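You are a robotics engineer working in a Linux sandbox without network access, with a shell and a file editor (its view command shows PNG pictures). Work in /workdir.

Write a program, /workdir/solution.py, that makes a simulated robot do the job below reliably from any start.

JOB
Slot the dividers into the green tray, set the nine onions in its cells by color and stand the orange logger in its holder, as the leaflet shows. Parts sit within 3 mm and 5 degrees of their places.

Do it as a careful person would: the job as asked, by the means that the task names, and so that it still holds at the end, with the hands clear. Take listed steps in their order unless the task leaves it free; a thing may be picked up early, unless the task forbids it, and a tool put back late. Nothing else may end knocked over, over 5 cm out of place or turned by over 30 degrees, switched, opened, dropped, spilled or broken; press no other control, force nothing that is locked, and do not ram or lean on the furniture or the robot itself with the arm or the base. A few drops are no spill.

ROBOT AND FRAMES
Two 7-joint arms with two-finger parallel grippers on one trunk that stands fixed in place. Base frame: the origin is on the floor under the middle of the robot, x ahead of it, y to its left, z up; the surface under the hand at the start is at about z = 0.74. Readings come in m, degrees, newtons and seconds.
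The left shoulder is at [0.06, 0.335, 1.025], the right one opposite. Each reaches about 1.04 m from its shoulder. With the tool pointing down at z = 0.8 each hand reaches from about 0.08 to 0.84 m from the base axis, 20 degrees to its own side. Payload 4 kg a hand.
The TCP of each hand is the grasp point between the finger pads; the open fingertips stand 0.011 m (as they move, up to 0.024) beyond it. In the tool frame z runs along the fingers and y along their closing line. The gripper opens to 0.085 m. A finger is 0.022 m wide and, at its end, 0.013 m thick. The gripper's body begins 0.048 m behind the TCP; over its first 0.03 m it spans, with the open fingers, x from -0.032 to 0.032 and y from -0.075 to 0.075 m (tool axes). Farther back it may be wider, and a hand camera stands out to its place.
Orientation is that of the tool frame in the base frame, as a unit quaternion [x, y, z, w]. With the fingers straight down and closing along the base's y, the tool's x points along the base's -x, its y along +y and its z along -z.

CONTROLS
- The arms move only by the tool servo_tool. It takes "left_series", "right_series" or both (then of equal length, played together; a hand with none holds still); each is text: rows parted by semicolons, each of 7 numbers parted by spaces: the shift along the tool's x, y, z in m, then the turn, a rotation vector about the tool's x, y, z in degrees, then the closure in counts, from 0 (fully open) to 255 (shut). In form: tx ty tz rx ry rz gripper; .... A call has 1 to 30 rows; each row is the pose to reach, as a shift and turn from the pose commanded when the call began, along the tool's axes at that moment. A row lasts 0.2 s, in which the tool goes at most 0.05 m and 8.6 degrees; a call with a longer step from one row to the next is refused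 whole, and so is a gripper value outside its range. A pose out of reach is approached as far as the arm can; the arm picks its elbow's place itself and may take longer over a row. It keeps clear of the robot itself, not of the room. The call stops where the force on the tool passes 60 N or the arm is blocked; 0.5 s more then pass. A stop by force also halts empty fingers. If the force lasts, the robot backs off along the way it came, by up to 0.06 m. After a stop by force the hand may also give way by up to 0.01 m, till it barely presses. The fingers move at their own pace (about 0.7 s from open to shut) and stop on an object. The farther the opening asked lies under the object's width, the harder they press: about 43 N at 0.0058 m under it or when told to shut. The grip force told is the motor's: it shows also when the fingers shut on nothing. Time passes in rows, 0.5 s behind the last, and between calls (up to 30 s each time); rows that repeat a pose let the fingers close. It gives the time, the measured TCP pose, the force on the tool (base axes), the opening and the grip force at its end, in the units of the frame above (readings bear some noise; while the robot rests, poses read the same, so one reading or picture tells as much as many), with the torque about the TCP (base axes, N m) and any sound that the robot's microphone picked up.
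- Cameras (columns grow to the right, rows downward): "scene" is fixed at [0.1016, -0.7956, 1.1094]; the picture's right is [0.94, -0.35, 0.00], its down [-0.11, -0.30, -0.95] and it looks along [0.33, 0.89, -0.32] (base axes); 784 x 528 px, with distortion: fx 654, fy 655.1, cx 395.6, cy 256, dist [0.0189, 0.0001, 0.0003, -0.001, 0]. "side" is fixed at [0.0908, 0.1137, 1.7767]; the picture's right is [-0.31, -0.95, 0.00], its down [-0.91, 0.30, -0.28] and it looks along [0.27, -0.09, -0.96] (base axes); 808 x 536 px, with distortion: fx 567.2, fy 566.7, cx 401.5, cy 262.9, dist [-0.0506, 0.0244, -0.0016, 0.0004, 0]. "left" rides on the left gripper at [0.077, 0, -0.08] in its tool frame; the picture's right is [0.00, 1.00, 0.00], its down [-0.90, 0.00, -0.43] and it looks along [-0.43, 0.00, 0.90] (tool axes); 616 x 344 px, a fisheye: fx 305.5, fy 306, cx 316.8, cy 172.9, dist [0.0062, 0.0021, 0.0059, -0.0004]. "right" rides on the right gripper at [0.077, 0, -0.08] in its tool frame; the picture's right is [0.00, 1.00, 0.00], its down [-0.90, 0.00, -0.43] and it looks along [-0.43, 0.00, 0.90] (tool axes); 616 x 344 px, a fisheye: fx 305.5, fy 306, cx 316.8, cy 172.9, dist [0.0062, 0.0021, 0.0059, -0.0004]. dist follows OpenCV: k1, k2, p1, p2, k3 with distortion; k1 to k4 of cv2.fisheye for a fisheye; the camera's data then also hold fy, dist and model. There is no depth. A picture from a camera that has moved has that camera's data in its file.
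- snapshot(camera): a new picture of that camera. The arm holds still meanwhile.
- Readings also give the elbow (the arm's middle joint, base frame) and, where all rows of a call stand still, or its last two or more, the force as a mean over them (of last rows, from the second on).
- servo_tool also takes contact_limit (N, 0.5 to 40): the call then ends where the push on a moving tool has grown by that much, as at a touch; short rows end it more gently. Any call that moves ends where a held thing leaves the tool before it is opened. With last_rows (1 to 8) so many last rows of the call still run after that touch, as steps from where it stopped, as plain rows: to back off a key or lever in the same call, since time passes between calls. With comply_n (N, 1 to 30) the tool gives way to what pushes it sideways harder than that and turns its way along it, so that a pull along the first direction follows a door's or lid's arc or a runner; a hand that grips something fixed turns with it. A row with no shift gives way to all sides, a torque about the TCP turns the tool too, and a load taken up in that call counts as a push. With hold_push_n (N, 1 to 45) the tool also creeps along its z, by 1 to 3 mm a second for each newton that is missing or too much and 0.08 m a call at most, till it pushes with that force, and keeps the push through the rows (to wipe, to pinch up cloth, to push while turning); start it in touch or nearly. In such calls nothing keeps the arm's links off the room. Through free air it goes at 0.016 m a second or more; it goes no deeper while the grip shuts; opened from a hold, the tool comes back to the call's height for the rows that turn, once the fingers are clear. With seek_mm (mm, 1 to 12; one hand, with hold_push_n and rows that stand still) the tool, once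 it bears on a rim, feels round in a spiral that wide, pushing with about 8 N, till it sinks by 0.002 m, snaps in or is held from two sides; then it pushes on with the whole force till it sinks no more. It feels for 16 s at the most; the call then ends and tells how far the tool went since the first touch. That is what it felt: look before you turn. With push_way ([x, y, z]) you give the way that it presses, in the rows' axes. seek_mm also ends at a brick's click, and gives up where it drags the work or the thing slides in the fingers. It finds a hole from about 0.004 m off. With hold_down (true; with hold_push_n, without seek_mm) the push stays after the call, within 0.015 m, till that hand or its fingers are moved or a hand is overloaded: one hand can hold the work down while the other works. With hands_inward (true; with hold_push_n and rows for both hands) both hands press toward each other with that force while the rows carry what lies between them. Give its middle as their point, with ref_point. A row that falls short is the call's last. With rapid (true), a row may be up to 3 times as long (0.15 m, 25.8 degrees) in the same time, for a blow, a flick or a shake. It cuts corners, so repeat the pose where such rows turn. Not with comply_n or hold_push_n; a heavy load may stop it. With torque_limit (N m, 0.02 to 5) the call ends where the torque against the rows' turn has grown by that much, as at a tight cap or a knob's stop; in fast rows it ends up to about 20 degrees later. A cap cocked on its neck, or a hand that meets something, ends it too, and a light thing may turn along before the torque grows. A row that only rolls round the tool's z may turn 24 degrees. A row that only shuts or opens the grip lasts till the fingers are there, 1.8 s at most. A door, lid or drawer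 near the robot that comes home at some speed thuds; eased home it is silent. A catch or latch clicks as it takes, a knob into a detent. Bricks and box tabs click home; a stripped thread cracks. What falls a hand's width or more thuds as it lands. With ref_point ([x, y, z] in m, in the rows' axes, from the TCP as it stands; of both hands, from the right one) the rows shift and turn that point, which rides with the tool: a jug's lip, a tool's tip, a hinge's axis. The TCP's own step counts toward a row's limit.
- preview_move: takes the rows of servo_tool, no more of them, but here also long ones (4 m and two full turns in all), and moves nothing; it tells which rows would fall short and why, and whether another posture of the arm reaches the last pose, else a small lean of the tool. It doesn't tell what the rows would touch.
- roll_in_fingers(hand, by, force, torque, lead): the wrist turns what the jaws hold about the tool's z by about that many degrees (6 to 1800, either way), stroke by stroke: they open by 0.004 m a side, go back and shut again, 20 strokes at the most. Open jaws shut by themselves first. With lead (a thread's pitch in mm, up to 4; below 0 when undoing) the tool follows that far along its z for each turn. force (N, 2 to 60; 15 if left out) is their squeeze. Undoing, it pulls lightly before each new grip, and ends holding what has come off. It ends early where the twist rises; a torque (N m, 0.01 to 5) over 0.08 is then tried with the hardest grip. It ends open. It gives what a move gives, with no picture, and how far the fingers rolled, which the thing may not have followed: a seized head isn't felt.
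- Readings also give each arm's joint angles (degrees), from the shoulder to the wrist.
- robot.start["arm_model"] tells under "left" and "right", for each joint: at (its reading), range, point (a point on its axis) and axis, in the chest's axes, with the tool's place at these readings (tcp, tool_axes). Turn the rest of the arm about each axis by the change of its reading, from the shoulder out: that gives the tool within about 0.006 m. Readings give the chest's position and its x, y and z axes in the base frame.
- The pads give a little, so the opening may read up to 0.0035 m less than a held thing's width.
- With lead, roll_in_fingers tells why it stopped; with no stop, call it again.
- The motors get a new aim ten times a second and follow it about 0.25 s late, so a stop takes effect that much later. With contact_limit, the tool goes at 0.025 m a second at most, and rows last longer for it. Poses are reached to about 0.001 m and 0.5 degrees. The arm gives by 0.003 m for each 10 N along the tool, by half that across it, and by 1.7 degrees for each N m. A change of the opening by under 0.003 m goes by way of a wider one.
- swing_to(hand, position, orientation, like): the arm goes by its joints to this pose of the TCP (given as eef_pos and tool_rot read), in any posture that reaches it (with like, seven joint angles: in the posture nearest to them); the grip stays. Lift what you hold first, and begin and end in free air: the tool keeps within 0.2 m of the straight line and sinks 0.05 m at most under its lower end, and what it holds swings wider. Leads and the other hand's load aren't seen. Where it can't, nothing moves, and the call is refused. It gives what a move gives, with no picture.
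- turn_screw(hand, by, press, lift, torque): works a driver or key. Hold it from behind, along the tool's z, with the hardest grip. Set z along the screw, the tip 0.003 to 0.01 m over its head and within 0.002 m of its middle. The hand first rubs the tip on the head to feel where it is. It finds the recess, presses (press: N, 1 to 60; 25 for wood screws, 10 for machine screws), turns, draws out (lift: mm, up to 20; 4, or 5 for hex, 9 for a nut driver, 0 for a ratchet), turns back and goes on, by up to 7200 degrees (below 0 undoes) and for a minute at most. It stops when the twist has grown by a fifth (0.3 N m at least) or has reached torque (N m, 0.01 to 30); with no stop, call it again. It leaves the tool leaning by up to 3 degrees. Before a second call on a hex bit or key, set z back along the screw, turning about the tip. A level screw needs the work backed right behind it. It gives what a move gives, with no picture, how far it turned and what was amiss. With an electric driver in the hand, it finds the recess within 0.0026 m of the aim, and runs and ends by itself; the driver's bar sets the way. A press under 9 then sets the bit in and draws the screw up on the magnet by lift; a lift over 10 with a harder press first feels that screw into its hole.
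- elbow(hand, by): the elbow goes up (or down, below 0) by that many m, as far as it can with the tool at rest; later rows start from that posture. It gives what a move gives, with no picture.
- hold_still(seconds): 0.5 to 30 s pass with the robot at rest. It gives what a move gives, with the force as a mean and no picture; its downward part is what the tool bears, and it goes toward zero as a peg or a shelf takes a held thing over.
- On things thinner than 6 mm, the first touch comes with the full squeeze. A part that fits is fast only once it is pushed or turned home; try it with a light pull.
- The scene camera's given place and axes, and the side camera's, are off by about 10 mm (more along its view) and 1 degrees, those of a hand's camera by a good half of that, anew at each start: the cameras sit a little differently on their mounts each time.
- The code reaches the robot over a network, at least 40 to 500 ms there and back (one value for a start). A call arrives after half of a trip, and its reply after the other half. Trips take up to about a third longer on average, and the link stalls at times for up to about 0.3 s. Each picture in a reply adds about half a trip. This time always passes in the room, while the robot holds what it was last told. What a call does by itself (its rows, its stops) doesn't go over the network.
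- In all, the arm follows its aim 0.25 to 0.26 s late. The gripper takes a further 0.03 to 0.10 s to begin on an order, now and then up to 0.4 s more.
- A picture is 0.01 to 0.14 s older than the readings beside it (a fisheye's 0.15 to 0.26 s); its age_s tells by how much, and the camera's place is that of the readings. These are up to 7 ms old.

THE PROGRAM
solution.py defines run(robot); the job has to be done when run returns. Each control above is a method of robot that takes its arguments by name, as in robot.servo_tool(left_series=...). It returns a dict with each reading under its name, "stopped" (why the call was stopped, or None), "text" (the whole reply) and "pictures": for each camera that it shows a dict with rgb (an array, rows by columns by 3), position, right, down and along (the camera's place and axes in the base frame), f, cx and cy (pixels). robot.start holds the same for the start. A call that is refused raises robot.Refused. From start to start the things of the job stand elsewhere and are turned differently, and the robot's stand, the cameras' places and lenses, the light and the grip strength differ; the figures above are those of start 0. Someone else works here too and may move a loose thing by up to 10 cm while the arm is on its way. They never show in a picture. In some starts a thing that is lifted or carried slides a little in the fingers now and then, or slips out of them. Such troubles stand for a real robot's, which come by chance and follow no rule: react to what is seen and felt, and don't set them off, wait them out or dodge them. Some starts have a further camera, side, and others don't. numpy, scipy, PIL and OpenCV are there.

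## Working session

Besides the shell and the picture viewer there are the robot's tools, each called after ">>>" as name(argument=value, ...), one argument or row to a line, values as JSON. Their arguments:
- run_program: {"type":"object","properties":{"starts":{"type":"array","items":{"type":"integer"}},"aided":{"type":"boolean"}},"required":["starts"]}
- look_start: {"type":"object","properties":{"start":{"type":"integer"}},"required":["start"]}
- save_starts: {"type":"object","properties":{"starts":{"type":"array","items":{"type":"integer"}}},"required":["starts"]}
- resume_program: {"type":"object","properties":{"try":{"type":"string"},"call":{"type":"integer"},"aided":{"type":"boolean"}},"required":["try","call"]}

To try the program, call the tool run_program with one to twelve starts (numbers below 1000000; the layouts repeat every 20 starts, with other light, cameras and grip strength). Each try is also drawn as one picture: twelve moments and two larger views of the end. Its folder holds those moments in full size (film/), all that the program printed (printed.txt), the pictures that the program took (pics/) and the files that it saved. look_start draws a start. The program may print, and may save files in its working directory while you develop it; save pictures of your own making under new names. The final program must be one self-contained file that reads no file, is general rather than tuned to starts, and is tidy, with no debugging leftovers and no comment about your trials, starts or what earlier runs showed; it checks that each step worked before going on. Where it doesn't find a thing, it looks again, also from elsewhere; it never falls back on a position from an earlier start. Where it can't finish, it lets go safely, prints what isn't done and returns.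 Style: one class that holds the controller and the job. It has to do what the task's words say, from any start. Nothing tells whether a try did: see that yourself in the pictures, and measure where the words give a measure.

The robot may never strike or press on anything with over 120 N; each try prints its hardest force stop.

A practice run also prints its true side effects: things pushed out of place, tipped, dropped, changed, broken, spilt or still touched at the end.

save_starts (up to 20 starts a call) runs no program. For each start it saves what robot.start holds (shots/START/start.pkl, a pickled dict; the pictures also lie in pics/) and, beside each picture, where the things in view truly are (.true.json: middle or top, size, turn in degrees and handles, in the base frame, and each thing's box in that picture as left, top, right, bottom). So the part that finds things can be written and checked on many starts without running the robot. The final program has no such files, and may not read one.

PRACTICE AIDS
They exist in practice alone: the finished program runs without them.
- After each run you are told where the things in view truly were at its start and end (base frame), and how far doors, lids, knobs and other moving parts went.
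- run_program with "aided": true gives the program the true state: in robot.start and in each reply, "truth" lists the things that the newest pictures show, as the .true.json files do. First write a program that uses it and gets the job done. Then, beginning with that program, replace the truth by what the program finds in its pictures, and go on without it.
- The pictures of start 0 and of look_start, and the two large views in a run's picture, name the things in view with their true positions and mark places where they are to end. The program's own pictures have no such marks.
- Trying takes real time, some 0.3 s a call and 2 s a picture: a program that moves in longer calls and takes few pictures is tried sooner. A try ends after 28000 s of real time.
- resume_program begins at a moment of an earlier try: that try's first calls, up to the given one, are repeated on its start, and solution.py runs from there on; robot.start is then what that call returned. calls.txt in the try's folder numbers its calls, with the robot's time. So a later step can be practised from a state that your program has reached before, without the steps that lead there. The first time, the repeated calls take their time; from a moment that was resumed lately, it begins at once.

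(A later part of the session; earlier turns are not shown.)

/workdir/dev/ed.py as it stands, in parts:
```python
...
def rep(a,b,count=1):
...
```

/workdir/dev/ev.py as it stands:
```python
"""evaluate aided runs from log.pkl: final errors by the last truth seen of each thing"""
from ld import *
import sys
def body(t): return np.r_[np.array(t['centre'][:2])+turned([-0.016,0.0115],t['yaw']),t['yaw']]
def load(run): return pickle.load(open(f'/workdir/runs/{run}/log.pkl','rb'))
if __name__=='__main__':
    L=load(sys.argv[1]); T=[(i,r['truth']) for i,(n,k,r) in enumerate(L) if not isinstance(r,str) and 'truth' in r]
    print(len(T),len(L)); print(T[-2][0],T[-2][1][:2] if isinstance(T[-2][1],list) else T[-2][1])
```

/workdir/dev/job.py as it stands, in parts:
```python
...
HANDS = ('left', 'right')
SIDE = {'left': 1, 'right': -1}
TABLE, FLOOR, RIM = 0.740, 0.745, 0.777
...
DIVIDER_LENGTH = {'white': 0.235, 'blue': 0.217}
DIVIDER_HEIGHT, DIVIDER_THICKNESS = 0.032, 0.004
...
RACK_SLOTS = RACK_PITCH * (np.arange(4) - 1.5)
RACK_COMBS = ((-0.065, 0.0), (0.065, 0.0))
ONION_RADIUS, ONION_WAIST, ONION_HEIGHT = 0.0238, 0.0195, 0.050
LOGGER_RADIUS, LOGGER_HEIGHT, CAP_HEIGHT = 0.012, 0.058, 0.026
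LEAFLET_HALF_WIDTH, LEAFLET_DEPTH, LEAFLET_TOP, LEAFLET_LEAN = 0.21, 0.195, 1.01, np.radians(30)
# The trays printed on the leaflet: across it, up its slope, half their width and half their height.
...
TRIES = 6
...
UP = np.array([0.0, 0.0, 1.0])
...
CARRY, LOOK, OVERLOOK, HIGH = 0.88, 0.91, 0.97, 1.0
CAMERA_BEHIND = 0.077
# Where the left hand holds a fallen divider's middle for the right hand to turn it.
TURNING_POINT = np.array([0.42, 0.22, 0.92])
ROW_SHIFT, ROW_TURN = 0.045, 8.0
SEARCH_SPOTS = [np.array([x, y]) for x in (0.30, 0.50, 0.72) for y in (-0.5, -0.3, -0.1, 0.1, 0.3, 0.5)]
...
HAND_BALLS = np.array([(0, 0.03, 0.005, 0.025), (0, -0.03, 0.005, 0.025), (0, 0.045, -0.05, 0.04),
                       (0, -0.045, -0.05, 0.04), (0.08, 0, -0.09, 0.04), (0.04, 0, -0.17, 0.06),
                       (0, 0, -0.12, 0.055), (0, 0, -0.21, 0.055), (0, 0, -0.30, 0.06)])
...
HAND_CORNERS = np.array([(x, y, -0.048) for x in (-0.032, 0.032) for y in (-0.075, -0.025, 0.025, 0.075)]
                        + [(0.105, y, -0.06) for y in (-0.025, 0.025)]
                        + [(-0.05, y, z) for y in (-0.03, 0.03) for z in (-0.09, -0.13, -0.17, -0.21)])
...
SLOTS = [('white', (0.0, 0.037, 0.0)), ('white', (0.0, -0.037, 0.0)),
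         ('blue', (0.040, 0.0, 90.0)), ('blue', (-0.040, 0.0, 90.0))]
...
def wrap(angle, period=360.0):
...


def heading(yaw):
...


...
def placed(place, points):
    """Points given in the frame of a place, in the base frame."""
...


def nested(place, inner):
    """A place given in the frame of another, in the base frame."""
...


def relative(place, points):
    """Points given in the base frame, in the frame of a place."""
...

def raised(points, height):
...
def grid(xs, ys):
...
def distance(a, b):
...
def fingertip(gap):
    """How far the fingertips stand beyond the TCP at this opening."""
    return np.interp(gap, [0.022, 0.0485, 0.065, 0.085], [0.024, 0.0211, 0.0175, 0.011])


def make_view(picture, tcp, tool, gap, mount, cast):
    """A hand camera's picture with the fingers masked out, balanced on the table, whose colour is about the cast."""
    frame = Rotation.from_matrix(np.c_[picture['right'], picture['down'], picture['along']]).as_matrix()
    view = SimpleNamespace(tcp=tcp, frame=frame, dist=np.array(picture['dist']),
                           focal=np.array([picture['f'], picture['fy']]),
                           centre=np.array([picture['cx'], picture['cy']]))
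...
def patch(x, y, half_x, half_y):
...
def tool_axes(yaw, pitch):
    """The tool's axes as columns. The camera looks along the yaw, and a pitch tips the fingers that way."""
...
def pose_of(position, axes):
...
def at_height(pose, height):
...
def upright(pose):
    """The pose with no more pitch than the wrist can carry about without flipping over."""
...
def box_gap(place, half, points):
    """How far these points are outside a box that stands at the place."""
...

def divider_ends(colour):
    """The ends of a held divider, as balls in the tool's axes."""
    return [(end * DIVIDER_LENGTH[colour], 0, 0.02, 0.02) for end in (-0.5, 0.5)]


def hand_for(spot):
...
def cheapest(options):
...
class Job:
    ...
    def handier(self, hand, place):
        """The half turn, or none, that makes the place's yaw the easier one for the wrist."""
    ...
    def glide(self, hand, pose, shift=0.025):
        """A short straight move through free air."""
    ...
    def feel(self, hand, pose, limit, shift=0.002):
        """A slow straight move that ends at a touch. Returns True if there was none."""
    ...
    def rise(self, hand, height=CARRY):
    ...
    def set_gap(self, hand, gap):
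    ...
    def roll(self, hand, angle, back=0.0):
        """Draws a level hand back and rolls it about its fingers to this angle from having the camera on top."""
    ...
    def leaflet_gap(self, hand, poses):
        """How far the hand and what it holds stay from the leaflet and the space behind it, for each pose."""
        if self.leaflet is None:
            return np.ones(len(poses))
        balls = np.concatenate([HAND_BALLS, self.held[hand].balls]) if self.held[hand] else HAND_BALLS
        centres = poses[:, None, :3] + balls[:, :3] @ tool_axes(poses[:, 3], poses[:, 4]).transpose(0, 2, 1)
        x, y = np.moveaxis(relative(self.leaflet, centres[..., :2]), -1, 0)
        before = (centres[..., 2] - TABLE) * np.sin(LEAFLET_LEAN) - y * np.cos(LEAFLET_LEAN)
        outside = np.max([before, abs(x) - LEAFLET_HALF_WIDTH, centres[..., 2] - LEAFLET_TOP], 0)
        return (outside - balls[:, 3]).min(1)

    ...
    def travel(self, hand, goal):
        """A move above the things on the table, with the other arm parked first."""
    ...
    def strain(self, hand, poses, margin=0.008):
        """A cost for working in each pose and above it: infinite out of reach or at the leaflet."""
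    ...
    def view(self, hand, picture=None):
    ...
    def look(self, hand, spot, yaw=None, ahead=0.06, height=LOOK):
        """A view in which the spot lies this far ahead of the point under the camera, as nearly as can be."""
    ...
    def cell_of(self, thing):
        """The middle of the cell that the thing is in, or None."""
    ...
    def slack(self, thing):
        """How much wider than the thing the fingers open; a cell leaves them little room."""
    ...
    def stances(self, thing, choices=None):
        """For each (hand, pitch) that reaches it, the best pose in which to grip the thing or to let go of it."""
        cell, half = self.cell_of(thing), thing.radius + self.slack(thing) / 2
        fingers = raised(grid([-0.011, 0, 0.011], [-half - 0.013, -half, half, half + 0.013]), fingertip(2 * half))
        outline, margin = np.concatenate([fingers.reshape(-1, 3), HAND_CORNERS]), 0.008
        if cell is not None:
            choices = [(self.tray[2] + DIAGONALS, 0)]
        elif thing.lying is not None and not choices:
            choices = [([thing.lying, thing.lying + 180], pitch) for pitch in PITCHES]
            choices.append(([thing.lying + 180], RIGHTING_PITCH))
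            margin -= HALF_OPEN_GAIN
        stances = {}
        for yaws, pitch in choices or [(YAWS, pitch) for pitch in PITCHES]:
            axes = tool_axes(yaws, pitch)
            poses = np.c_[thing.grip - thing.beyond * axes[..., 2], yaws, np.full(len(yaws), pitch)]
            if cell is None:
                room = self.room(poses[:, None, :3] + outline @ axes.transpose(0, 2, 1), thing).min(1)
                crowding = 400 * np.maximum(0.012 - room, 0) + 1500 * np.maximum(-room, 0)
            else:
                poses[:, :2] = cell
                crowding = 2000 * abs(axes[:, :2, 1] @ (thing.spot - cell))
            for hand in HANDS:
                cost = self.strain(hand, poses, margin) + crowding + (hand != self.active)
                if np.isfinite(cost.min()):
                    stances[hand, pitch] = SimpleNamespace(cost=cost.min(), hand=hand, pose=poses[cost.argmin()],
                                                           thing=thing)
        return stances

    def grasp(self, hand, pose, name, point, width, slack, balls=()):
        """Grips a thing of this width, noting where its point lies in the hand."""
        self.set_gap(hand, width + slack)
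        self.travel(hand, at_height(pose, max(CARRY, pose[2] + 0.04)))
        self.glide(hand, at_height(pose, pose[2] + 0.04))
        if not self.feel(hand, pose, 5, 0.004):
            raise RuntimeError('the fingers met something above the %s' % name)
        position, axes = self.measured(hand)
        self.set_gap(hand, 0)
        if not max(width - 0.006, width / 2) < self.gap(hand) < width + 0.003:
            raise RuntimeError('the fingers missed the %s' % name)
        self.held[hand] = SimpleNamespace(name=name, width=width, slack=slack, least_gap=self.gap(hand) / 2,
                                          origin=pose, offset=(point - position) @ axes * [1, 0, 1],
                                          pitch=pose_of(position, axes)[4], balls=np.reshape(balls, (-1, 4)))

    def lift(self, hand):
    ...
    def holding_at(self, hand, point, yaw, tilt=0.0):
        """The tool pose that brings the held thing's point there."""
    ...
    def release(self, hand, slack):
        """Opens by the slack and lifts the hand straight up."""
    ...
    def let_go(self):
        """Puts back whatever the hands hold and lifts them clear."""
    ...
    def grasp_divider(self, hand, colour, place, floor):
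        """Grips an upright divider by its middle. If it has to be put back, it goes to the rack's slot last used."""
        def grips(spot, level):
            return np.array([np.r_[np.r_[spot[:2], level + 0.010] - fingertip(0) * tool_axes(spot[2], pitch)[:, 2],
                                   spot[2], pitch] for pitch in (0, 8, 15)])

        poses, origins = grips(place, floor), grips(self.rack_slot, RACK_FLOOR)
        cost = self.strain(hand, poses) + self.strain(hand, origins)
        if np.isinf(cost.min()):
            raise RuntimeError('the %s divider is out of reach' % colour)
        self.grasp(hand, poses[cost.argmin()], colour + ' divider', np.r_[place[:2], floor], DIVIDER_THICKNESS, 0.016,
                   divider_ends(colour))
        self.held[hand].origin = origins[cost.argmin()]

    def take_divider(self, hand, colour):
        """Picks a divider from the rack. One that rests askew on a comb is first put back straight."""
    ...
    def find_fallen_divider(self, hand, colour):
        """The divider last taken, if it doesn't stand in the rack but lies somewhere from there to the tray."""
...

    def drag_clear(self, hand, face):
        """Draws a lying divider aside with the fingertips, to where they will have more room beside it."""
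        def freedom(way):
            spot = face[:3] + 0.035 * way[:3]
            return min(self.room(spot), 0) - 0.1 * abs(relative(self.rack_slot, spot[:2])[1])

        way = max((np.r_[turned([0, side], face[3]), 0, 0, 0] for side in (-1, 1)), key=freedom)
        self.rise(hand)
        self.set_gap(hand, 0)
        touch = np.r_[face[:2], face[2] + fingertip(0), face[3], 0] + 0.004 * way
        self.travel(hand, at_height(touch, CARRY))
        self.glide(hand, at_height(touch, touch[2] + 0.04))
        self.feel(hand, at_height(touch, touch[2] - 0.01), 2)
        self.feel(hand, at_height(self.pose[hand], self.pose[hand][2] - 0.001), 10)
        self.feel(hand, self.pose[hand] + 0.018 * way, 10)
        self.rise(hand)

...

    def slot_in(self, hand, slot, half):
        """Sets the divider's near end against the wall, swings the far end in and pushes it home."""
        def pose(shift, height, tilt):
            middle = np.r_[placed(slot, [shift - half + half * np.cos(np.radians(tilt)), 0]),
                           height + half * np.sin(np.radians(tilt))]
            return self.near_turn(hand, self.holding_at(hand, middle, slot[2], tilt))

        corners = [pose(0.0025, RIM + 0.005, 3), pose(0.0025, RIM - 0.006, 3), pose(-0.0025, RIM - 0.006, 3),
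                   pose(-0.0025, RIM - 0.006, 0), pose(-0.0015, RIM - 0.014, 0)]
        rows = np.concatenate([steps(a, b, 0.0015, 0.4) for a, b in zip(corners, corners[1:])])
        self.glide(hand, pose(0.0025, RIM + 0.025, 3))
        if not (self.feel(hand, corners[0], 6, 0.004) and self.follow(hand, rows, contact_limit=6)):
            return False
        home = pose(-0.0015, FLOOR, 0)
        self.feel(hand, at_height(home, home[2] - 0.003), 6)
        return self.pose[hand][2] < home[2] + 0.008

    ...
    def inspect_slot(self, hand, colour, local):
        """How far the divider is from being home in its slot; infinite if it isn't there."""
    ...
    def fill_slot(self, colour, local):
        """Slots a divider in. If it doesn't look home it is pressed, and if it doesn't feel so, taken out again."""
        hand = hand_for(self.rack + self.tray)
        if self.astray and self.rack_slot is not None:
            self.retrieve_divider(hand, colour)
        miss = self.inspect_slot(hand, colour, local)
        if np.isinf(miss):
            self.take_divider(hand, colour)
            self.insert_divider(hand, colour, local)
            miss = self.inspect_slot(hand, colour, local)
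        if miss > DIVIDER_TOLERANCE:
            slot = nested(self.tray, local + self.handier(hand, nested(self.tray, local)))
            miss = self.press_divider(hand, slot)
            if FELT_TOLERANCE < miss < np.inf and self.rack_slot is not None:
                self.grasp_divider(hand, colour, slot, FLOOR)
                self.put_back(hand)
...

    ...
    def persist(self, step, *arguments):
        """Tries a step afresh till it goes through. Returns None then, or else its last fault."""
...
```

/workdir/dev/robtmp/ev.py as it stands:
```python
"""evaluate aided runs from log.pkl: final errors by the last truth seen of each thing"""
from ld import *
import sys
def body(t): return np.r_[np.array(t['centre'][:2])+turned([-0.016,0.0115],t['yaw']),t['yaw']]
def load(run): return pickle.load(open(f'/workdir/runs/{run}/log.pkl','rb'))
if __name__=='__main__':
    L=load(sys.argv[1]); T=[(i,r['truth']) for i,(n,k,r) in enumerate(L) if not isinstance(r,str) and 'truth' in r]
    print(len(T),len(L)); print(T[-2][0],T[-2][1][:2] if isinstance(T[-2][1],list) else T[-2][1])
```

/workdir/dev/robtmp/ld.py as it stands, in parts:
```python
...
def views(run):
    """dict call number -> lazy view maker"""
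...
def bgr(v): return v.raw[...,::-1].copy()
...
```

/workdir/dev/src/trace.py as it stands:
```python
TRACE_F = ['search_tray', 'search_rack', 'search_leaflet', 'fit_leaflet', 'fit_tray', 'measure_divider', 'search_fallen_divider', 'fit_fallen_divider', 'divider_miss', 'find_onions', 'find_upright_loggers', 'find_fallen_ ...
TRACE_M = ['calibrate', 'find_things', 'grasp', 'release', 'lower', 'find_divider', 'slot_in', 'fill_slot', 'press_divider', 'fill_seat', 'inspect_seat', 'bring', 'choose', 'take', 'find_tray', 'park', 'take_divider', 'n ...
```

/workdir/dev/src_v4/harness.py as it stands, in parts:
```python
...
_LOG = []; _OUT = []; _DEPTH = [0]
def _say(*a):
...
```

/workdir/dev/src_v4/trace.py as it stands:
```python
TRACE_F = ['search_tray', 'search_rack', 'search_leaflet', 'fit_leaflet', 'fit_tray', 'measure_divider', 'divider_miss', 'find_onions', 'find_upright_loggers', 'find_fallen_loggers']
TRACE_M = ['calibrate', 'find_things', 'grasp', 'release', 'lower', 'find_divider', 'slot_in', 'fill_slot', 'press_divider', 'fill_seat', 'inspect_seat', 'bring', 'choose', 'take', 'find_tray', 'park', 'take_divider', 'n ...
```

```bash
cd /workdir/dev; cat > e13.py <<'EOF'
from ed import rep
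import re
p='/workdir/dev/src/e_job.py'; s=open(p).read()
a=s.index("    def drag_clear("); b=s.index("    def slot_in(")
s=s[:a]+'''    def plan_pickup(self, hand, colour, face, margin):
        """How far to draw a lying divider along itself, and the pose that then leaves the fingers this margin."""
        axes, half, gap = tool_axes(*face[3:]), DIVIDER_LENGTH[colour] / 2, DIVIDER_HEIGHT + FLAT_SLACK
        options = []
        for draw, along in itertools.product(0.01 * np.arange(-12, 13), np.linspace(-1, 1, 5) * (half - 0.02)):
            tips = face[:3] + raised(draw * heading(face[3]), 0) + axes @ [along, 0, 0.008]
            tips[2] = max(tips[2], TABLE + 0.011 * abs(axes[2, 0]))
            pose = np.r_[tips - fingertip(gap) * axes[:, 2], face[3:]]
            fingers = pose[:3] + finger_outline(gap) @ axes.T
            room = min(self.room(fingers).min(), box_gap(self.rack, STOCK_HALF, fingers[:, :2]).min())
            swept = placed(face[[0, 1, 3]], patch(np.sign(draw) * half + draw / 2, 0, abs(draw) / 2, 0.016))
            blocked = max(-self.room(raised(swept, face[2])).min(), 0) if draw else 0
            cost = 1000 * (max(margin - room, 0) + blocked) + 30 * abs(draw) + 2 * bool(draw) + 20 * abs(along)
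            options.append(SimpleNamespace(cost=cost + self.strain(hand, pose[None])[0], draw=draw, pose=pose))
        return cheapest(options)

    def draw_along(self, hand, face, length):
        """Slides a lying divider along itself with the fingertips on its middle."""
        self.set_gap(hand, 0)
        touch = np.r_[face[:2], face[2] + fingertip(0), face[3], 0]
        self.travel(hand, at_height(touch, CARRY))
        self.glide(hand, at_height(touch, touch[2] + 0.04))
        self.feel(hand, at_height(touch, touch[2] - 0.01), 2)
        self.feel(hand, at_height(self.pose[hand], self.pose[hand][2] - 0.001), 10)
        self.feel(hand, self.pose[hand] + np.r_[length * heading(face[3]), 0, 0, 0], 8, 0.004)
        self.rise(hand)

    def turn_upright(self, hand, colour, top):
        """The other hand takes the flat divider by its free end and rolls it upright, and this hand grips it anew."""
        other, yaw, held = HANDS[hand == 'left'], -90 * SIDE[hand], self.held[hand]
        middle, across = TURNING_POINT * [1, SIDE[hand], 1], raised(heading(yaw), 0)
        self.set_gap(other, 0.06)
        self.travel(other, np.r_[middle + DIVIDER_LENGTH[colour] / 2 * across, yaw, -90])
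        self.active = hand
        if held.offset[0] > 0.01:
            yaw, top = -yaw, -top
        try:
            self.travel(hand, self.holding_at(hand, middle - 0.07 * across, yaw, -held.pitch))
            arrived = self.feel(hand, self.holding_at(hand, middle, yaw, -held.pitch), 5, 0.004)
            self.set_gap(other, 0)
            if not arrived or self.gap(other) < DIVIDER_HEIGHT / 2:
                raise RuntimeError('the %s hand did not get hold of the divider' % other)
            self.release(hand, 0.02)
            self.roll(other, -90 * top)
            self.grasp_divider(hand, colour, np.r_[middle[:2], yaw], middle[2] - DIVIDER_HEIGHT / 2)
        finally:
            self.set_gap(other, 0.06)
            self.roll(other, 0, 0.09)
            self.active = other

    def retrieve_divider(self, hand, colour):
        """Picks up the divider last taken, if it has fallen over, and turns it upright."""
        for attempt in range(TRIES):
            fallen = self.find_fallen_divider(hand, colour)
            if fallen is None:
                return
            face = fallen.pose
            pickup = self.plan_pickup(hand, colour, face, 0.004 + 0.002 * attempt)
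            if pickup.draw:
                self.draw_along(hand, face, pickup.draw + 0.008 * np.sign(pickup.draw))
                continue
            try:
                self.grasp(hand, pickup.pose, colour + ' divider', face[:3] - DIVIDER_THICKNESS / 2 * UP,
                           DIVIDER_HEIGHT, FLAT_SLACK)
            except RuntimeError:
                self.let_go()
                continue
            self.lift(hand)
            self.turn_upright(hand, colour, fallen.top)
            return
        raise RuntimeError('the fallen %s divider could not be picked up' % colour)

'''+s[b:]
open(p,'w').write(s)
rep('''        if self.astray and self.rack_slot is not None:
            self.retrieve_divider(hand, colour)
        miss = self.inspect_slot(hand, colour, local)
        if np.isinf(miss):
            self.take_divider(hand, colour)
''','''        miss = self.inspect_slot(hand, colour, local)
        if np.isinf(miss):
            if self.astray and self.rack_slot is not None:
                self.retrieve_divider(hand, colour)
            if not self.held[hand]:
                self.take_divider(hand, colour)
''')
rep('''        cell, half = self.cell_of(thing), thing.radius + self.slack(thing) / 2
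        fingers = raised(grid([-0.011, 0, 0.011], [-half - 0.013, -half, half, half + 0.013]), fingertip(2 * half))
        outline, margin = np.concatenate([fingers.reshape(-1, 3), HAND_CORNERS]), 0.008
''','''        cell, margin = self.cell_of(thing), 0.008
        outline = np.concatenate([finger_outline(2 * thing.radius + self.slack(thing)), HAND_CORNERS])
''')
rep('''    return np.interp(gap, [0.022, 0.0485, 0.065, 0.085], [0.024, 0.0211, 0.0175, 0.011])
''','''    return np.interp(gap, [0.022, 0.0485, 0.065, 0.085], [0.024, 0.0211, 0.0175, 0.011])


def finger_outline(gap):
    """Points round the fingertips at this opening, in the tool's axes."""
    across = np.outer([-1, 1], [gap / 2, gap / 2 + 0.013]).ravel()
    return raised(grid([-0.011, 0, 0.011], across), fingertip(gap)).reshape(-1, 3)
''')
rep('''    def grasp(self, hand, pose, name, point, width, slack, balls=()):''','''    def grasp(self, hand, pose, name, point, width, slack):''')
rep('''        if not self.feel(hand, pose, 5, 0.004):
            raise RuntimeError('the fingers met''','''        self.feel(hand, pose, 5, 0.004)
        if self.pose[hand][2] > pose[2] + 0.003:
            raise RuntimeError('the fingers met''')
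rep('''        self.held[hand] = SimpleNamespace(name=name, width=width, slack=slack, least_gap=self.gap(hand) / 2,
                                          origin=pose, offset=(point - position) @ axes * [1, 0, 1],
                                          pitch=pose_of(position, axes)[4], balls=np.reshape(balls, (-1, 4)))
''','''        offset = (point - position) @ axes * [1, 0, 1]
        self.held[hand] = SimpleNamespace(name=name, width=width, slack=slack, least_gap=self.gap(hand) / 2,
                                          origin=pose, offset=offset, pitch=pose_of(position, axes)[4],
                                          balls=held_balls(name, offset))
''')
rep('''        self.grasp(hand, poses[cost.argmin()], colour + ' divider', np.r_[place[:2], floor], DIVIDER_THICKNESS, 0.016,
                   divider_ends(colour))
''','''        self.grasp(hand, poses[cost.argmin()], colour + ' divider', np.r_[place[:2], floor], DIVIDER_THICKNESS, 0.016)
''')
rep('''def divider_ends(colour):
    """The ends of a held divider, as balls in the tool's axes."""
    return [(end * DIVIDER_LENGTH[colour], 0, 0.02, 0.02) for end in (-0.5, 0.5)]
''','''def held_balls(name, offset):
    """The hand as balls in the tool's axes, with the ends of what it holds if that is a divider."""
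    colour, _, kind = name.partition(' ')
    ends = [(offset[0] + end * DIVIDER_LENGTH[colour], 0, 0.02, 0.02) for end in (-0.5, 0.5) if kind == 'divider']
    return np.array(list(HAND_BALLS) + ends)
''')
rep("balls = np.concatenate([HAND_BALLS, self.held[hand].balls]) if self.held[hand] else HAND_BALLS","balls = self.held[hand].balls if self.held[hand] else HAND_BALLS")
rep('''RACK_COMBS = ((-0.065, 0.0), (0.065, 0.0))
''','''RACK_COMBS = ((-0.065, 0.0), (0.065, 0.0))
# The space that the dividers in the rack take up.
STOCK_HALF = np.array([0.120, 0.058])
''')
rep('''CAMERA_BEHIND = 0.077
''','''CAMERA_BEHIND = 0.077
# How much wider than a lying divider the fingers open.
FLAT_SLACK = 0.010
''')
EOF
python3 e13.py; sed -i "s/'drag_clear'/'draw_along', 'plan_pickup'/" src/trace.py
cat > x7.py <<'EOF'

def EXPERIMENT(j):
    rng = np.random.default_rng(int(abs(j.state['left_eef_pos'][0]) * 1e4))
    def P(*a):
        f = j.persist(*a)
        if f: print('FAULT', a[0].__name__, a[1:] if a[0].__name__ != 'find_things' else '', f)
        return f
    global TRIES
    P(j.find_things, [j.view(h, j.state['pictures'][h]) for h in HANDS])
    if j.rack is None: return
    h = hand_for(j.rack + j.tray)
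    def drop(colour, local):
        _say('### drop')
        j.take_divider(h, colour); o = j.held[h].origin
        s = nested(j.tray, local); s = s + j.handier(h, s)
        part = rng.uniform(0.0, 0.3) if rng.random() < 0.6 else rng.uniform(-0.03, 0.06)
        pose = np.r_[o[:2] + part * (s[:2] - o[:2]), rng.uniform(0.87, 0.89), o[3] + part * wrap(s[2] - o[3]) + rng.uniform(-4, 4), o[4]]
        j.travel(h, at_height(pose, CARRY)); j.glide(h, pose)
        j.release(h, 0.02); j.rise(h)
        j.set_gap(h, 0.085); j.look(h, pose, pose[3], 0.1, OVERLOOK)
        T = [t for t in _LOG[-1][2].get('truth', []) if colour + ' divider' in t['name'] and distance(t['centre'], pose) < 0.08]
        print('drop %s %.2f' % (colour, part), [(*np.round(relative(j.rack, t['centre'][:2]) * 1e3).astype(int).tolist(), round(t['centre'][2], 3), round(float(wrap(t['yaw'] - j.rack[2], 180))), t['tilt']) for t in T if t['tilt'] > 3 or abs(t['centre'][2] - 0.766) > 0.002])
    for k, slot in enumerate(SLOTS):
        try: drop(*slot)
        except RuntimeError as e: print('while spoiling:', e)
        for _ in range(3):
            try: j.let_go(); j.fill_slot(*slot); break
            except (RuntimeError, ValueError, j.robot.Refused) as e: print('failed:', e)
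        else: break
    P(j.park)
EOF
sh mk.sh x7.py; awk 'length>120' job.py; python3 unused.py
```

```text
unused method __init__
unused global run
```

>>> run_program(
  starts=[710,711,712,714],
  aided=true,
)

```text
start 710: the program ran to its end; ended at 1136 s after 499 calls; force stops 0; side effects: none; picture: runs/032_start710/film.png
truly, at the start (base frame, m): trial tray middle [0.538, 0.129, 0.758], turned -91.0 degrees; white divider middle [0.5, 0.409, 0.766], turned 31.0 degrees; blue divider middle [0.462, 0.47, 0.766], turned 31.0 degrees; white divider middle [0.519, 0.378, 0.766], turned 31.0 degrees; blue divider middle [0.481, 0.439, 0.766], turned 31.0 degrees; humidity logger middle [0.701, 0.46, 0.769], turned 48.0 degrees; small white onion middle [0.473, -0.167, 0.761], turned -101.0 degrees; small brown onion middle [0.607, -0.23, 0.762], turned -72.0 degrees; small red onion middle [0.391, -0.067, 0.761], turned 143.0 degrees; small brown onion middle [0.597, -0.069, 0.762], turned 5.0 degrees; small red onion middle [0.358, -0.329, 0.761], turned 117.0 degrees; small white onion middle [0.633, -0.148, 0.761], turned 92.0 degrees; small red onion middle [0.518, -0.275, 0.761], turned 44.0 degrees; small white onion middle [0.482, -0.066, 0.761], turned 143.0 degrees; small brown onion middle [0.388, -0.151, 0.762], turned 153.0 degrees; wooden comb stand middle [0.491, 0.424, 0.75], turned -59.0 degrees
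truly, at the end (base frame, m): trial tray middle [0.542, 0.125, 0.758], turned -92.0 degrees; white divider middle [0.591, 0.14, 0.761], turned -91.0 degrees; blue divider middle [0.553, 0.101, 0.761], turned -2.0 degrees; white divider middle [0.517, 0.142, 0.761], turned -92.0 degrees; blue divider middle [0.554, 0.181, 0.761], turned -1.0 degrees; humidity logger middle [0.701, 0.46, 0.769], turned 48.0 degrees; small white onion middle [0.473, -0.167, 0.761], turned -101.0 degrees; small brown onion middle [0.607, -0.23, 0.762], turned -72.0 degrees; small red onion middle [0.391, -0.067, 0.761], turned 143.0 degrees; small brown onion middle [0.597, -0.069, 0.762], turned 5.0 degrees; small red onion middle [0.358, -0.329, 0.761], turned 117.0 degrees; small white onion middle [0.633, -0.148, 0.761], turned 92.0 degrees; small red onion middle [0.518, -0.275, 0.761], turned 44.0 degrees; small white onion middle [0.482, -0.066, 0.761], turned 143.0 degrees; small brown onion middle [0.388, -0.151, 0.762], turned 153.0 degrees; driver module middle [0.414, 0.671, 0.764], turned -90.0 degrees
truly, parts that move: brown mailer left front ear turns from 90 (shut) to 0 (open) degrees: -0 at the start, -0 to -0 on the way, -0 at the end
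drop white 0.27 [(-22, -129, 0.765, -46, 100), (-3, -53, 0.766, -2, 9)]
drop white 0.02 [(-2, -60, 0.776, 1, 0)]
drop blue -0.01 [(-3, 40, 0.762, 2, 90)]
failed: the fallen blue divider could not be picked up
drop blue -0.01 [(-31, 14, 0.762, 11, 90)]
calls 500 secs 1124 fails ["'the fallen blue divider could not be picked up'"]

start 711: the program ran to its end; ended at 2342 s after 1041 calls; force stops 0; side effects: none; picture: runs/032_start711/film.png
truly, at the start (base frame, m): trial tray middle [0.416, 0.137, 0.758], turned -94.0 degrees; white divider middle [0.425, 0.394, 0.766], turned -20.0 degrees; blue divider middle [0.45, 0.462, 0.766], turned -20.0 degrees; white divider middle [0.412, 0.36, 0.766], turned -20.0 degrees; blue divider middle [0.437, 0.428, 0.766], turned -20.0 degrees; humidity logger middle [0.693, 0.285, 0.769], turned 164.0 degrees; small white onion middle [0.444, -0.246, 0.761], turned -77.0 degrees; small brown onion middle [0.554, -0.245, 0.762], turned -69.0 degrees; small red onion middle [0.351, -0.071, 0.761], turned 149.0 degrees; small brown onion middle [0.527, -0.059, 0.762], turned 31.0 degrees; small red onion middle [0.335, -0.293, 0.761], turned -151.0 degrees; small white onion middle [0.531, -0.138, 0.761], turned 159.0 degrees; small red onion middle [0.5, -0.365, 0.761], turned 81.0 degrees; small white onion middle [0.437, -0.079, 0.761], turned 160.0 degrees; small brown onion middle [0.36, -0.181, 0.762], turned 171.0 degrees; leaflet middle [0.752, 0.011, 0.873], turned -103.0 degrees
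truly, at the end (base frame, m): trial tray middle [0.422, 0.124, 0.758], turned -97.0 degrees; white divider middle [0.471, 0.134, 0.761], turned -97.0 degrees; blue divider middle [0.43, 0.098, 0.761], turned -7.0 degrees; white divider middle [0.398, 0.143, 0.761], turned -97.0 degrees; blue divider middle [0.439, 0.178, 0.761], turned -7.0 degrees; humidity logger middle [0.693, 0.285, 0.769], turned 164.0 degrees; small white onion middle [0.444, -0.246, 0.761], turned -77.0 degrees; small brown onion middle [0.554, -0.245, 0.762], turned -69.0 degrees; small red onion middle [0.351, -0.071, 0.761], turned 149.0 degrees; small brown onion middle [0.527, -0.059, 0.762], turned 31.0 degrees; small red onion middle [0.335, -0.293, 0.761], turned -151.0 degrees; small white onion middle [0.531, -0.138, 0.761], turned 159.0 degrees; small red onion middle [0.5, -0.365, 0.761], turned 81.0 degrees; small white onion middle [0.437, -0.079, 0.761], turned 160.0 degrees; small brown onion middle [0.36, -0.181, 0.762], turned 171.0 degrees; driver module middle [0.364, 0.671, 0.764], turned -90.0 degrees
truly, parts that move: brown mailer left inner wall turns from 90 (shut) to 0 (open) degrees: 0 at the start, 0 to 0 on the way, 0 at the end
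drop white 0.19 [(19, -101, 0.742, 6, 90)]
failed: the fallen white divider could not be picked up
drop white 0.29 [(2, -67, 0.762, -3, 90)]
failed: the fallen white divider could not be picked up
drop blue 0.10 [(9, 38, 0.762, 1, 90)]
failed: the fallen blue divider could not be picked up
failed: the right hand did not get hold of the divider
while spoiling: the blue divider slipped out of the fingers
failed: the fallen blue divider could not be picked up
failed: the fallen blue divider could not be picked up
calls 1042 secs 2428 fails ["'the blue divider slipped out of the fingers')", "'the fallen blue divider could not be picked up'", "'the fallen white divider could not be picked up", "'the fingers met something above the white divid", "'the fingers missed the blue divider')", "'the right hand did not get hold of the divider'"]

start 712: the program ran to its end; ended at 368 s after 175 calls; force stops 0; side effects: none; picture: runs/032_start712/film.png
truly, at the start (base frame, m): trial tray middle [0.45, 0.041, 0.758], turned -88.0 degrees; white divider middle [0.473, 0.293, 0.766], turned 7.0 degrees; blue divider middle [0.464, 0.365, 0.766], turned 7.0 degrees; white divider middle [0.477, 0.257, 0.766], turned 7.0 degrees; blue divider middle [0.469, 0.329, 0.766], turned 7.0 degrees; humidity logger middle [0.651, 0.166, 0.769], turned 119.0 degrees; small white onion middle [0.426, -0.265, 0.761], turned 3.0 degrees; small brown onion middle [0.609, -0.229, 0.762], turned -98.0 degrees; small red onion middle [0.31, -0.156, 0.761], turned -42.0 degrees; small brown onion middle [0.557, -0.147, 0.762], turned -4.0 degrees; small red onion middle [0.495, -0.469, 0.761], turned -75.0 degrees; small white onion middle [0.516, -0.304, 0.761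], turned 166.0 degrees; small red onion middle [0.436, -0.353, 0.761], turned -25.0 degrees; small white onion middle [0.404, -0.19, 0.761], turned 151.0 degrees; small brown onion middle [0.348, -0.271, 0.762], turned 65.0 degrees; wooden comb stand middle [0.471, 0.311, 0.75], turned -83.0 degrees
truly, at the end (base frame, m): trial tray middle [0.45, 0.04, 0.758], turned -88.0 degrees; white divider middle [0.498, 0.057, 0.761], turned -88.0 degrees; blue divider middle [0.464, 0.365, 0.766], turned 7.0 degrees; white divider middle [0.481, 0.234, 0.77], turned -8.0 degrees; blue divider middle [0.469, 0.329, 0.766], turned 7.0 degrees; humidity logger middle [0.651, 0.166, 0.769], turned 119.0 degrees; small white onion middle [0.426, -0.265, 0.761], turned 3.0 degrees; small brown onion middle [0.609, -0.229, 0.762], turned -98.0 degrees; small red onion middle [0.31, -0.156, 0.761], turned -42.0 degrees; small brown onion middle [0.557, -0.147, 0.762], turned -4.0 degrees; small red onion middle [0.495, -0.469, 0.761], turned -75.0 degrees; small white onion middle [0.516, -0.304, 0.761], turned 166.0 degrees; small red onion middle [0.436, -0.353, 0.761], turned -25.0 degrees; small white onion middle [0.404, -0.19, 0.761], turned 151.0 degrees; small brown onion middle [0.348, -0.271, 0.762], turned 65.0 degrees; driver module middle [0.364, 0.571, 0.764], turned -90.0 degrees
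truly, parts that move: brown mailer left inner wall turns from 90 (shut) to 0 (open) degrees: 0 at the start, 0 to 0 on the way, 0 at the end
drop white 0.14 [(1, -81, 0.77, -14, 7)]
while spoiling: no white divider was found in the rack
failed: no white divider was found in the rack
failed: no white divider was found in the rack
failed: no white divider was found in the rack
calls 176 secs 449 fails ["'no white divider was found in the rack')"]

start 714: the program ran to its end; ended at 409 s after 173 calls; force stops 0; side effects: none; picture: runs/032_start714/film.png
truly, at the start (base frame, m): trial tray middle [0.41, 0.088, 0.758], turned 79.0 degrees; white divider middle [0.42, 0.369, 0.766], turned -21.0 degrees; blue divider middle [0.446, 0.436, 0.766], turned -21.0 degrees; white divider middle [0.407, 0.336, 0.766], turned -21.0 degrees; blue divider middle [0.433, 0.403, 0.766], turned -21.0 degrees; humidity logger middle [0.627, 0.257, 0.769], turned 131.0 degrees; small white onion middle [0.414, -0.192, 0.761], turned -98.0 degrees; small brown onion middle [0.476, -0.302, 0.762], turned -70.0 degrees; small red onion middle [0.32, -0.117, 0.761], turned 132.0 degrees; small brown onion middle [0.525, -0.123, 0.762], turned 12.0 degrees; small red onion middle [0.358, -0.285, 0.761], turned 60.0 degrees; small white onion middle [0.501, -0.203, 0.761], turned 162.0 degrees; small red onion middle [0.337, -0.399, 0.761], turned -125.0 degrees; small white onion middle [0.438, -0.119, 0.761], turned 137.0 degrees; small brown onion middle [0.341, -0.204, 0.762], turned -80.0 degrees; leaflet middle [0.67, -0.02, 0.873], turned -90.0 degrees
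truly, at the end (base frame, m): trial tray middle [0.409, 0.087, 0.758], turned 80.0 degrees; white divider middle [0.359, 0.08, 0.761], turned -100.0 degrees; blue divider middle [0.445, 0.435, 0.766], turned -21.0 degrees; white divider middle [0.396, 0.279, 0.756], turned -38.0 degrees; blue divider middle [0.432, 0.402, 0.766], turned -21.0 degrees; humidity logger middle [0.627, 0.257, 0.769], turned 131.0 degrees; small white onion middle [0.414, -0.192, 0.761], turned -98.0 degrees; small brown onion middle [0.476, -0.302, 0.762], turned -70.0 degrees; small red onion middle [0.32, -0.117, 0.761], turned 132.0 degrees; small brown onion middle [0.525, -0.123, 0.762], turned 12.0 degrees; small red onion middle [0.358, -0.285, 0.761], turned 60.0 degrees; small white onion middle [0.501, -0.203, 0.761], turned 162.0 degrees; small red onion middle [0.337, -0.399, 0.761], turned -125.0 degrees; small white onion middle [0.438, -0.119, 0.761], turned 137.0 degrees; small brown onion middle [0.341, -0.204, 0.762], turned -80.0 degrees; driver module middle [0.364, 0.621, 0.764], turned -90.0 degrees
truly, parts that move: brown mailer left inner wall turns from 90 (shut) to 0 (open) degrees: 0 at the start, 0 to 0 on the way, 0 at the end
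drop white 0.22 [(17, -112, 0.756, -17, 0)]
while spoiling: no white divider was found in the rack
failed: no white divider was found in the rack
failed: no white divider was found in the rack
failed: no white divider was found in the rack
calls 174 secs 466 fails ["'no white divider was found in the rack')"]
```

```bash
cd /workdir/runs; for s in 710 711; do echo == $s; awk '/### drop/{f=1} f' 032_start$s/trace.txt | sed -e 's/  */ /g' | grep "###\|< plan_pickup\|< find_fallen\|! grasp\|! turn\|> turn_up\|< slot_in" | sed -e 's/< find_fallen_divider {pose=/F/; s/ top=.*//; s/< plan_pickup {/P /; s/ pose=.*//' | awk '{gsub(/[0-9]\.[0-9][0-9][0-9]/,"&"); printf "%s%s", $0, ($0 ~ /^ F/ ? "" : "\n")}' | cut -c1-110; done
```

```text
== 710
### drop
 F[ 0.5553 0.2998 0.742 173.3113 0.9976] P cost=1.4143 draw=0.0
 > turn_upright(left, white, 1)
 < slot_in True
### drop
 < slot_in True
### drop
 F[ 0.4701 0.4592 0.7649 211.4982 -0.3986] P cost=5.2726 draw=-0.05
 F[ 0.4838 0.4674 0.7633 211.3573 0.2839] P cost=4.9714 draw=-0.04
 F[ 0.4831 0.4671 0.7635 211.3984 0.1343] P cost=4.9704 draw=-0.04
 F[ 0.4844 0.4678 0.7636 211.3408 0.0823] P cost=4.9702 draw=-0.04
 F[ 0.4846 0.468 0.7636 211.2984 0.2193] P cost=4.9709 draw=-0.04
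 F[ 0.4833 0.4672 0.7636 211.279 0.1133] P cost=5.2703 draw=-0.05
 F[ 0.483 0.4668 0.7632 211.4327 0.4989] P cost=4.974 draw=-0.04
 F[ 0.4842 0.4676 0.7643 211.335 -0.2989] P cost=4.9715 draw=-0.04
 F[ 0.4863 0.4688 0.7637 211.5226 0.2401] P cost=4.971 draw=-0.04
 F[ 0.5231 0.4913 0.765 211.5202 0.0739] P cost=1.7702 draw=0.0
 > turn_upright(left, blue, 1)
 < slot_in True
### drop
 F[ 0.4576 0.4226 0.7639 220.9339 0.0064] P cost=4.6932 draw=0.03
 F[ 0.43 0.3988 0.7646 220.9934 -0.3169] P cost=1.7973 draw=0.0
 > turn_upright(left, blue, -1)
 < slot_in True
== 711
### drop
 F[ 0.4102 0.313 0.7431 164.9639 0.177 ] P cost=6.2324 draw=0.0
 ! grasp RuntimeError('the fingers met something above the white divider')
 F[ 0.4103 0.3132 0.7427 164.9469 0.3572] P cost=8.4025 draw=0.0
 ! grasp RuntimeError('the fingers met something above the white divider')
 F[ 0.4101 0.313 0.7435 165.0055 -0.0488] P cost=10.1661 draw=0.0
 ! grasp RuntimeError('the fingers met something above the white divider')
 F[ 0.4103 0.3131 0.7433 165.0427 0.1276] P cost=10.1022 draw=-0.09
 F[ 0.4361 0.3056 0.7433 166.0845 0.1402] P cost=7.8906 draw=-0.05
 F[ 0.4576 0.3009 0.7436 166.1566 0.1037] P cost=4.8502 draw=-0.03
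 F[ 0.4877 0.2945 0.7446 166.2123 -0.5346] P cost=1.9545 draw=0.0
 > turn_upright(left, white, -1)
 < slot_in True
### drop
 F[ 0.4063 0.3512 0.7629 155.6183 0.3544] P cost=5.1534 draw=-0.04
 F[ 0.4221 0.3447 0.764 155.6472 -0.2808] P cost=4.5527 draw=-0.02
 F[ 0.4221 0.3443 0.7641 155.7509 -0.2809] P cost=5.0777 draw=-0.07
 F[ 0.435 0.3387 0.7649 154.6254 -0.4506] P cost=6.3542 draw=-0.08
 F[ 0.4882 0.3128 0.7608 154.6371 8.4068] P cost=7.4169 draw=-0.02
 F[ 0.4967 0.3085 0.7588 154.6415 8.4176] P cost=7.7875 draw=-0.02
 F[ 0.5053 0.3051 0.7585 154.7951 7.4425] P cost=3.7666 draw=-0.03
 F[ 0.515 0.3013 0.7576 154.8608 6.9515] P cost=3.3562 draw=-0.02
 F[ 0.5255 0.2969 0.7564 154.8843 6.5478] P cost=4.2653 draw=-0.01
 F[ 0.5349 0.292 0.7558 154.8465 6.3438] P cost=4.5453 draw=0.0
 > turn_upright(left, white, 1)
 < slot_in True
### drop
 F[ 0.4525 0.4393 0.7617 159.8308 0.7285] P cost=4.9833 draw=-0.04
 F[ 0.4594 0.4369 0.7605 159.6558 1.4393] P cost=5.0071 draw=-0.04
 F[ 0.4596 0.4365 0.7636 159.7641 -0.1093] P cost=4.9751 draw=-0.04
 F[ 0.4598 0.4364 0.7634 159.7325 -0.1231] P cost=4.9752 draw=-0.04
 F[ 0.4633 0.4345 0.7634 159.5589 -0.0192] P cost=4.9748 draw=-0.04
 F[ 0.5062 0.4233 0.7886 158.6905 -12.3772] P cost=4.1733 draw=0.0
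 ! grasp RuntimeError('the fingers missed the blue divider')
 F[ 0.5088 0.4189 0.7807 160.8193 12.5506] P cost=4.2337 draw=0.0
 > turn_upright(left, blue, -1)
 ! turn_upright RuntimeError('the right hand did not get hold of the divider')
 F[ 0.5098 0.422 0.7633 159.797 10.5999] P cost=3.5288 draw=0.0
 > turn_upright(left, blue, -1)
 < slot_in True
### drop
 F[ 0.4387 0.4277 0.7637 160.4361 -0.0789] P cost=5.2739 draw=-0.05
 F[ 0.4542 0.4226 0.764 160.6116 -0.2971] P cost=4.9749 draw=-0.04
 F[ 0.4551 0.4225 0.7637 160.0381 -0.2857] P cost=4.9751 draw=-0.04
 F[ 0.4555 0.4228 0.7625 159.3613 0.3366] P cost=4.9758 draw=-0.04
 F[ 0.455 0.4227 0.7634 159.4165 0.0612] P cost=4.9741 draw=-0.04
 F[ 0.4547 0.4245 0.7643 159.5079 -0.4796] P cost=4.9778 draw=-0.04
 F[ 0.4565 0.4244 0.763 159.4384 0.1637] P cost=4.6749 draw=-0.03
 F[ 0.4567 0.4244 0.7635 159.4074 -0.0173] P cost=4.6745 draw=-0.03
 F[ 0.4569 0.4244 0.763 159.212 0.1712] P cost=4.9747 draw=-0.04
 F[ 0.4542 0.4248 0.7637 159.0424 -0.2342] P cost=4.9753 draw=-0.04
 F[ 0.4573 0.4246 0.7627 158.6047 0.2109] P cost=4.9753 draw=-0.04
 F[ 0.4541 0.4247 0.7643 158.2702 -0.4081] P cost=5.0702 draw=-0.04
 F[ 0.4572 0.4237 0.7636 158.4456 -0.1596] P cost=4.6755 draw=-0.03
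 F[ 0.4574 0.4234 0.7628 158.7305 0.2608] P cost=4.6758 draw=-0.03
 F[ 0.4577 0.4243 0.7635 158.4215 -0.1161] P cost=4.9749 draw=-0.04
 F[ 0.4578 0.4237 0.7625 158.852 0.5474] P cost=4.979 draw=-0.04
 F[ 0.4593 0.4228 0.7631 159.1996 0.1166] P cost=4.9744 draw=-0.04
 F[ 0.4973 0.4082 0.7634 159.1297 0.1043] P cost=1.7743 draw=0.0
 > turn_upright(left, blue, -1)
 < slot_in True
```

```bash
cd /workdir/runs; awk '/> draw_along/{n++} n>=1 && n<=3' 032_start710/trace.txt | grep -A7 "> draw_along" | sed -e 's/ J \[[^]]*\]//' -e 's/ M \[[^]]*\]//' -e 's/  */ /g' | cut -c1-100; awk '/> draw_along/{n++} n>=1 && n<=2' 032_start711/trace.txt | grep -A7 "> draw_along" | sed -e 's/ J \[[^]]*\]//' -e 's/ M \[[^]]*\]//' -e 's/  */ /g' | cut -c1-100; grep -B8 -m1 "! grasp" 032_start711/trace.txt | sed -e 's/ J \[[^]]*\]//' -e 's/ M \[[^]]*\]//' -e 's/  */ /g' | cut -c1-130; grep -m1 "= search_rack" 032_start711/trace.txt
```

```text
 > draw_along(left, [ 0.4701 0.4592 0.7649 211.4982 -0.3986], -0.058)
 #219 l t487 [0.4881, 0.4711, 0.9699] F [-0.09, -0.05, 0.18] gap 0.0 
 #220 l t489 [0.4694, 0.4591, 0.8799] F [-0.5, 1.1, -0.7] gap 0.0 
 #221 l t491 [0.4687, 0.4597, 0.8284] F [-0.4, -0.5, -0.2] gap 0.0 
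 #222 l t496 [0.4707, 0.4586, 0.788] F [0.8, 0.4, 0.3] gap 0.0 STOP row 22 (left hand): the force on
 #223 l t498 [0.4706, 0.4589, 0.788] F [1.5, -0.1, 2.8] gap 0.0 
 #224 l t501 [0.5192, 0.4892, 0.7878] F [-0.9, 0.4, 0.4] gap 0.0 
 #225 l t504 [0.5198, 0.49, 0.8794] F [0.4, 0.1, -0.1] gap 0.0 
--
 > draw_along(left, [ 0.4838 0.4674 0.7633 211.3573 0.2839], -0.048)
 #235 l t524 [0.4996, 0.479, 0.9704] F [-0.05, -0.34, -0.24] gap 0.0 
 #236 l t526 [0.4834, 0.4678, 0.8798] F [0.2, -0.3, -0.1] gap 0.0 
 #237 l t528 [0.4833, 0.469, 0.8267] F [-0.8, 0.1, -0.4] gap 0.0 
 #238 l t533 [0.4842, 0.4671, 0.7878] F [-0.4, -0.7, 1.2] gap 0.0 STOP row 22 (left hand): the force
 #239 l t534 [0.4844, 0.4671, 0.7878] F [-0.1, -0.1, 2.4] gap 0.0 
 #240 l t535 [0.4883, 0.4691, 0.7878] F [0.2, 0.3, 3.1] gap 0.0 STOP row 3 (left hand): the force on
 #241 l t538 [0.4878, 0.4698, 0.8789] F [0.0, -0.6, -0.4] gap 0.0 
--
 > draw_along(left, [ 0.4831 0.4671 0.7635 211.3984 0.1343], -0.048)
 #251 l t556 [0.5014, 0.4781, 0.9691] F [-0.28, -0.13, 0.01] gap 0.0 
 #252 l t558 [0.4828, 0.4675, 0.879] F [0.7, -0.4, -0.1] gap 0.0 
 #253 l t560 [0.4836, 0.4673, 0.8259] F [0.7, -0.4, -0.1] gap 0.0 
 #254 l t566 [0.4838, 0.4677, 0.7878] F [0.2, -0.1, 0.0] gap 0.0 STOP row 21 (left hand): the force 
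 #255 l t567 [0.4839, 0.4678, 0.7878] F [-0.4, 0.7, 2.7] gap 0.0 
 #256 l t570 [0.5248, 0.4916, 0.7876] F [-2.0, -0.9, 3.3] gap 0.0 
 #257 l t572 [0.5249, 0.4915, 0.8806] F [0.3, 0.2, 0.1] gap 0.0 
 > draw_along(left, [ 0.4103 0.3131 0.7433 165.0427 0.1276], -0.098)
 #110 l t251 [0.4408, 0.3077, 0.9695] F [0.16, -0.02, -0.1] gap 0.0 
 #111 l t253 [0.4113, 0.3127, 0.8802] F [0.1, 0.5, 0.6] gap 0.0 
 #112 l t255 [0.4104, 0.3141, 0.8069] F [0.6, -0.3, -0.3] gap 0.0 
 #113 l t260 [0.4105, 0.3139, 0.7677] F [-1.1, -0.7, 0.2] gap 0.0 STOP row 21 (left hand): the force
 #114 l t261 [0.4106, 0.3139, 0.7677] F [-0.5, -0.2, 3.0] gap 0.0 
 #115 l t265 [0.4748, 0.2959, 0.7679] F [-0.1, -0.3, 0.3] gap 0.0 STOP row 19 (left hand): the force
 #116 l t268 [0.4744, 0.2962, 0.8789] F [0.1, -0.1, 0.8] gap 0.0 
--
 > draw_along(left, [ 0.4361 0.3056 0.7433 166.0845 0.1402], -0.058)
 #126 l t288 [0.4653, 0.2975, 0.9704] F [-0.12, -0.03, -0.18] gap 0.0 
 #127 l t290 [0.4357, 0.306, 0.8804] F [-0.9, 0.4, 0.9] gap 0.0 
 #128 l t292 [0.4354, 0.3061, 0.8064] F [-0.6, 0.2, 0.1] gap 0.0 
 #129 l t297 [0.4361, 0.306, 0.768] F [0.2, 0.2, -0.8] gap 0.0 STOP row 21 (left hand): the force on
 #130 l t298 [0.4361, 0.3059, 0.768] F [0.6, 0.7, 2.8] gap 0.0 
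 #131 l t300 [0.4605, 0.3001, 0.7676] F [1.2, 0.0, -0.3] gap 0.0 STOP row 9 (left hand): the force o
 #132 l t303 [0.461, 0.3003, 0.8798] F [-0.5, 0.5, 0.6] gap 0.0 
 < find_fallen_divider {pose=[ 0.4102 0.313 0.7431 164.9639 0.177 ] top=-1}
 > plan_pickup(left, white, [ 0.4102 0.313 0.7431 164.9639 0.177 ], 0.004)
 < plan_pickup {cost=6.2324 draw=0.0 pose=[ 0.3632 0.3257 0.7618 164.9639 0.177 ]}
 > grasp(left, [ 0.3632 0.3257 0.7618 164.9639 0.177 ], white divider, [0.4102 0.313 0.7411], 0.032, 0.01)
 #68 l t162 [0.4389, 0.3063, 0.97] F [-0.16, -0.18, 0.1] gap 0.0422 
 #69 l t164 [0.3629, 0.326, 0.8806] F [-0.7, 0.2, 0.2] gap 0.0422 
 #70 l t166 [0.3625, 0.3252, 0.801] F [-0.5, 0.1, -0.4] gap 0.0422 
 #71 l t168 [0.3628, 0.3259, 0.7717] F [-0.8, 0.1, 0.6] gap 0.0422 STOP row 9 (left hand): the force on the tool changed by as muc
 ! grasp RuntimeError('the fingers met something above the white divider')
  = search_rack([view, view, view, view, view, view, view, view]) -> [  0.428   0.41  -21.   ]
```

```bash
cd /workdir/dev; cat > t51.py <<'EOF'
from ev import *
ims=[]
for run,k in (('032_start711',0),('032_start712',0),('032_start714',0),('031_start713',0)):
    out,get=views(run); ks=[n for n in out if 'search_fallen' in out[n][3]]; print(run,ks[:8]); ims.append(bgr(get(ks[k])))
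cv2.imwrite('../view/a.png',np.vstack([np.hstack(ims[:2]),np.hstack(ims[2:])]))
EOF
OMP_NUM_THREADS=1 python3 t51.py
```

```text
032_start711 [63, 77, 91, 105, 121, 137, 159, 234]
032_start712 [63, 69, 75, 81, 87, 93]
032_start714 [63, 69, 75, 81, 87, 93]
031_start713 [89, 95, 101, 107, 113, 120, 145, 151]
```

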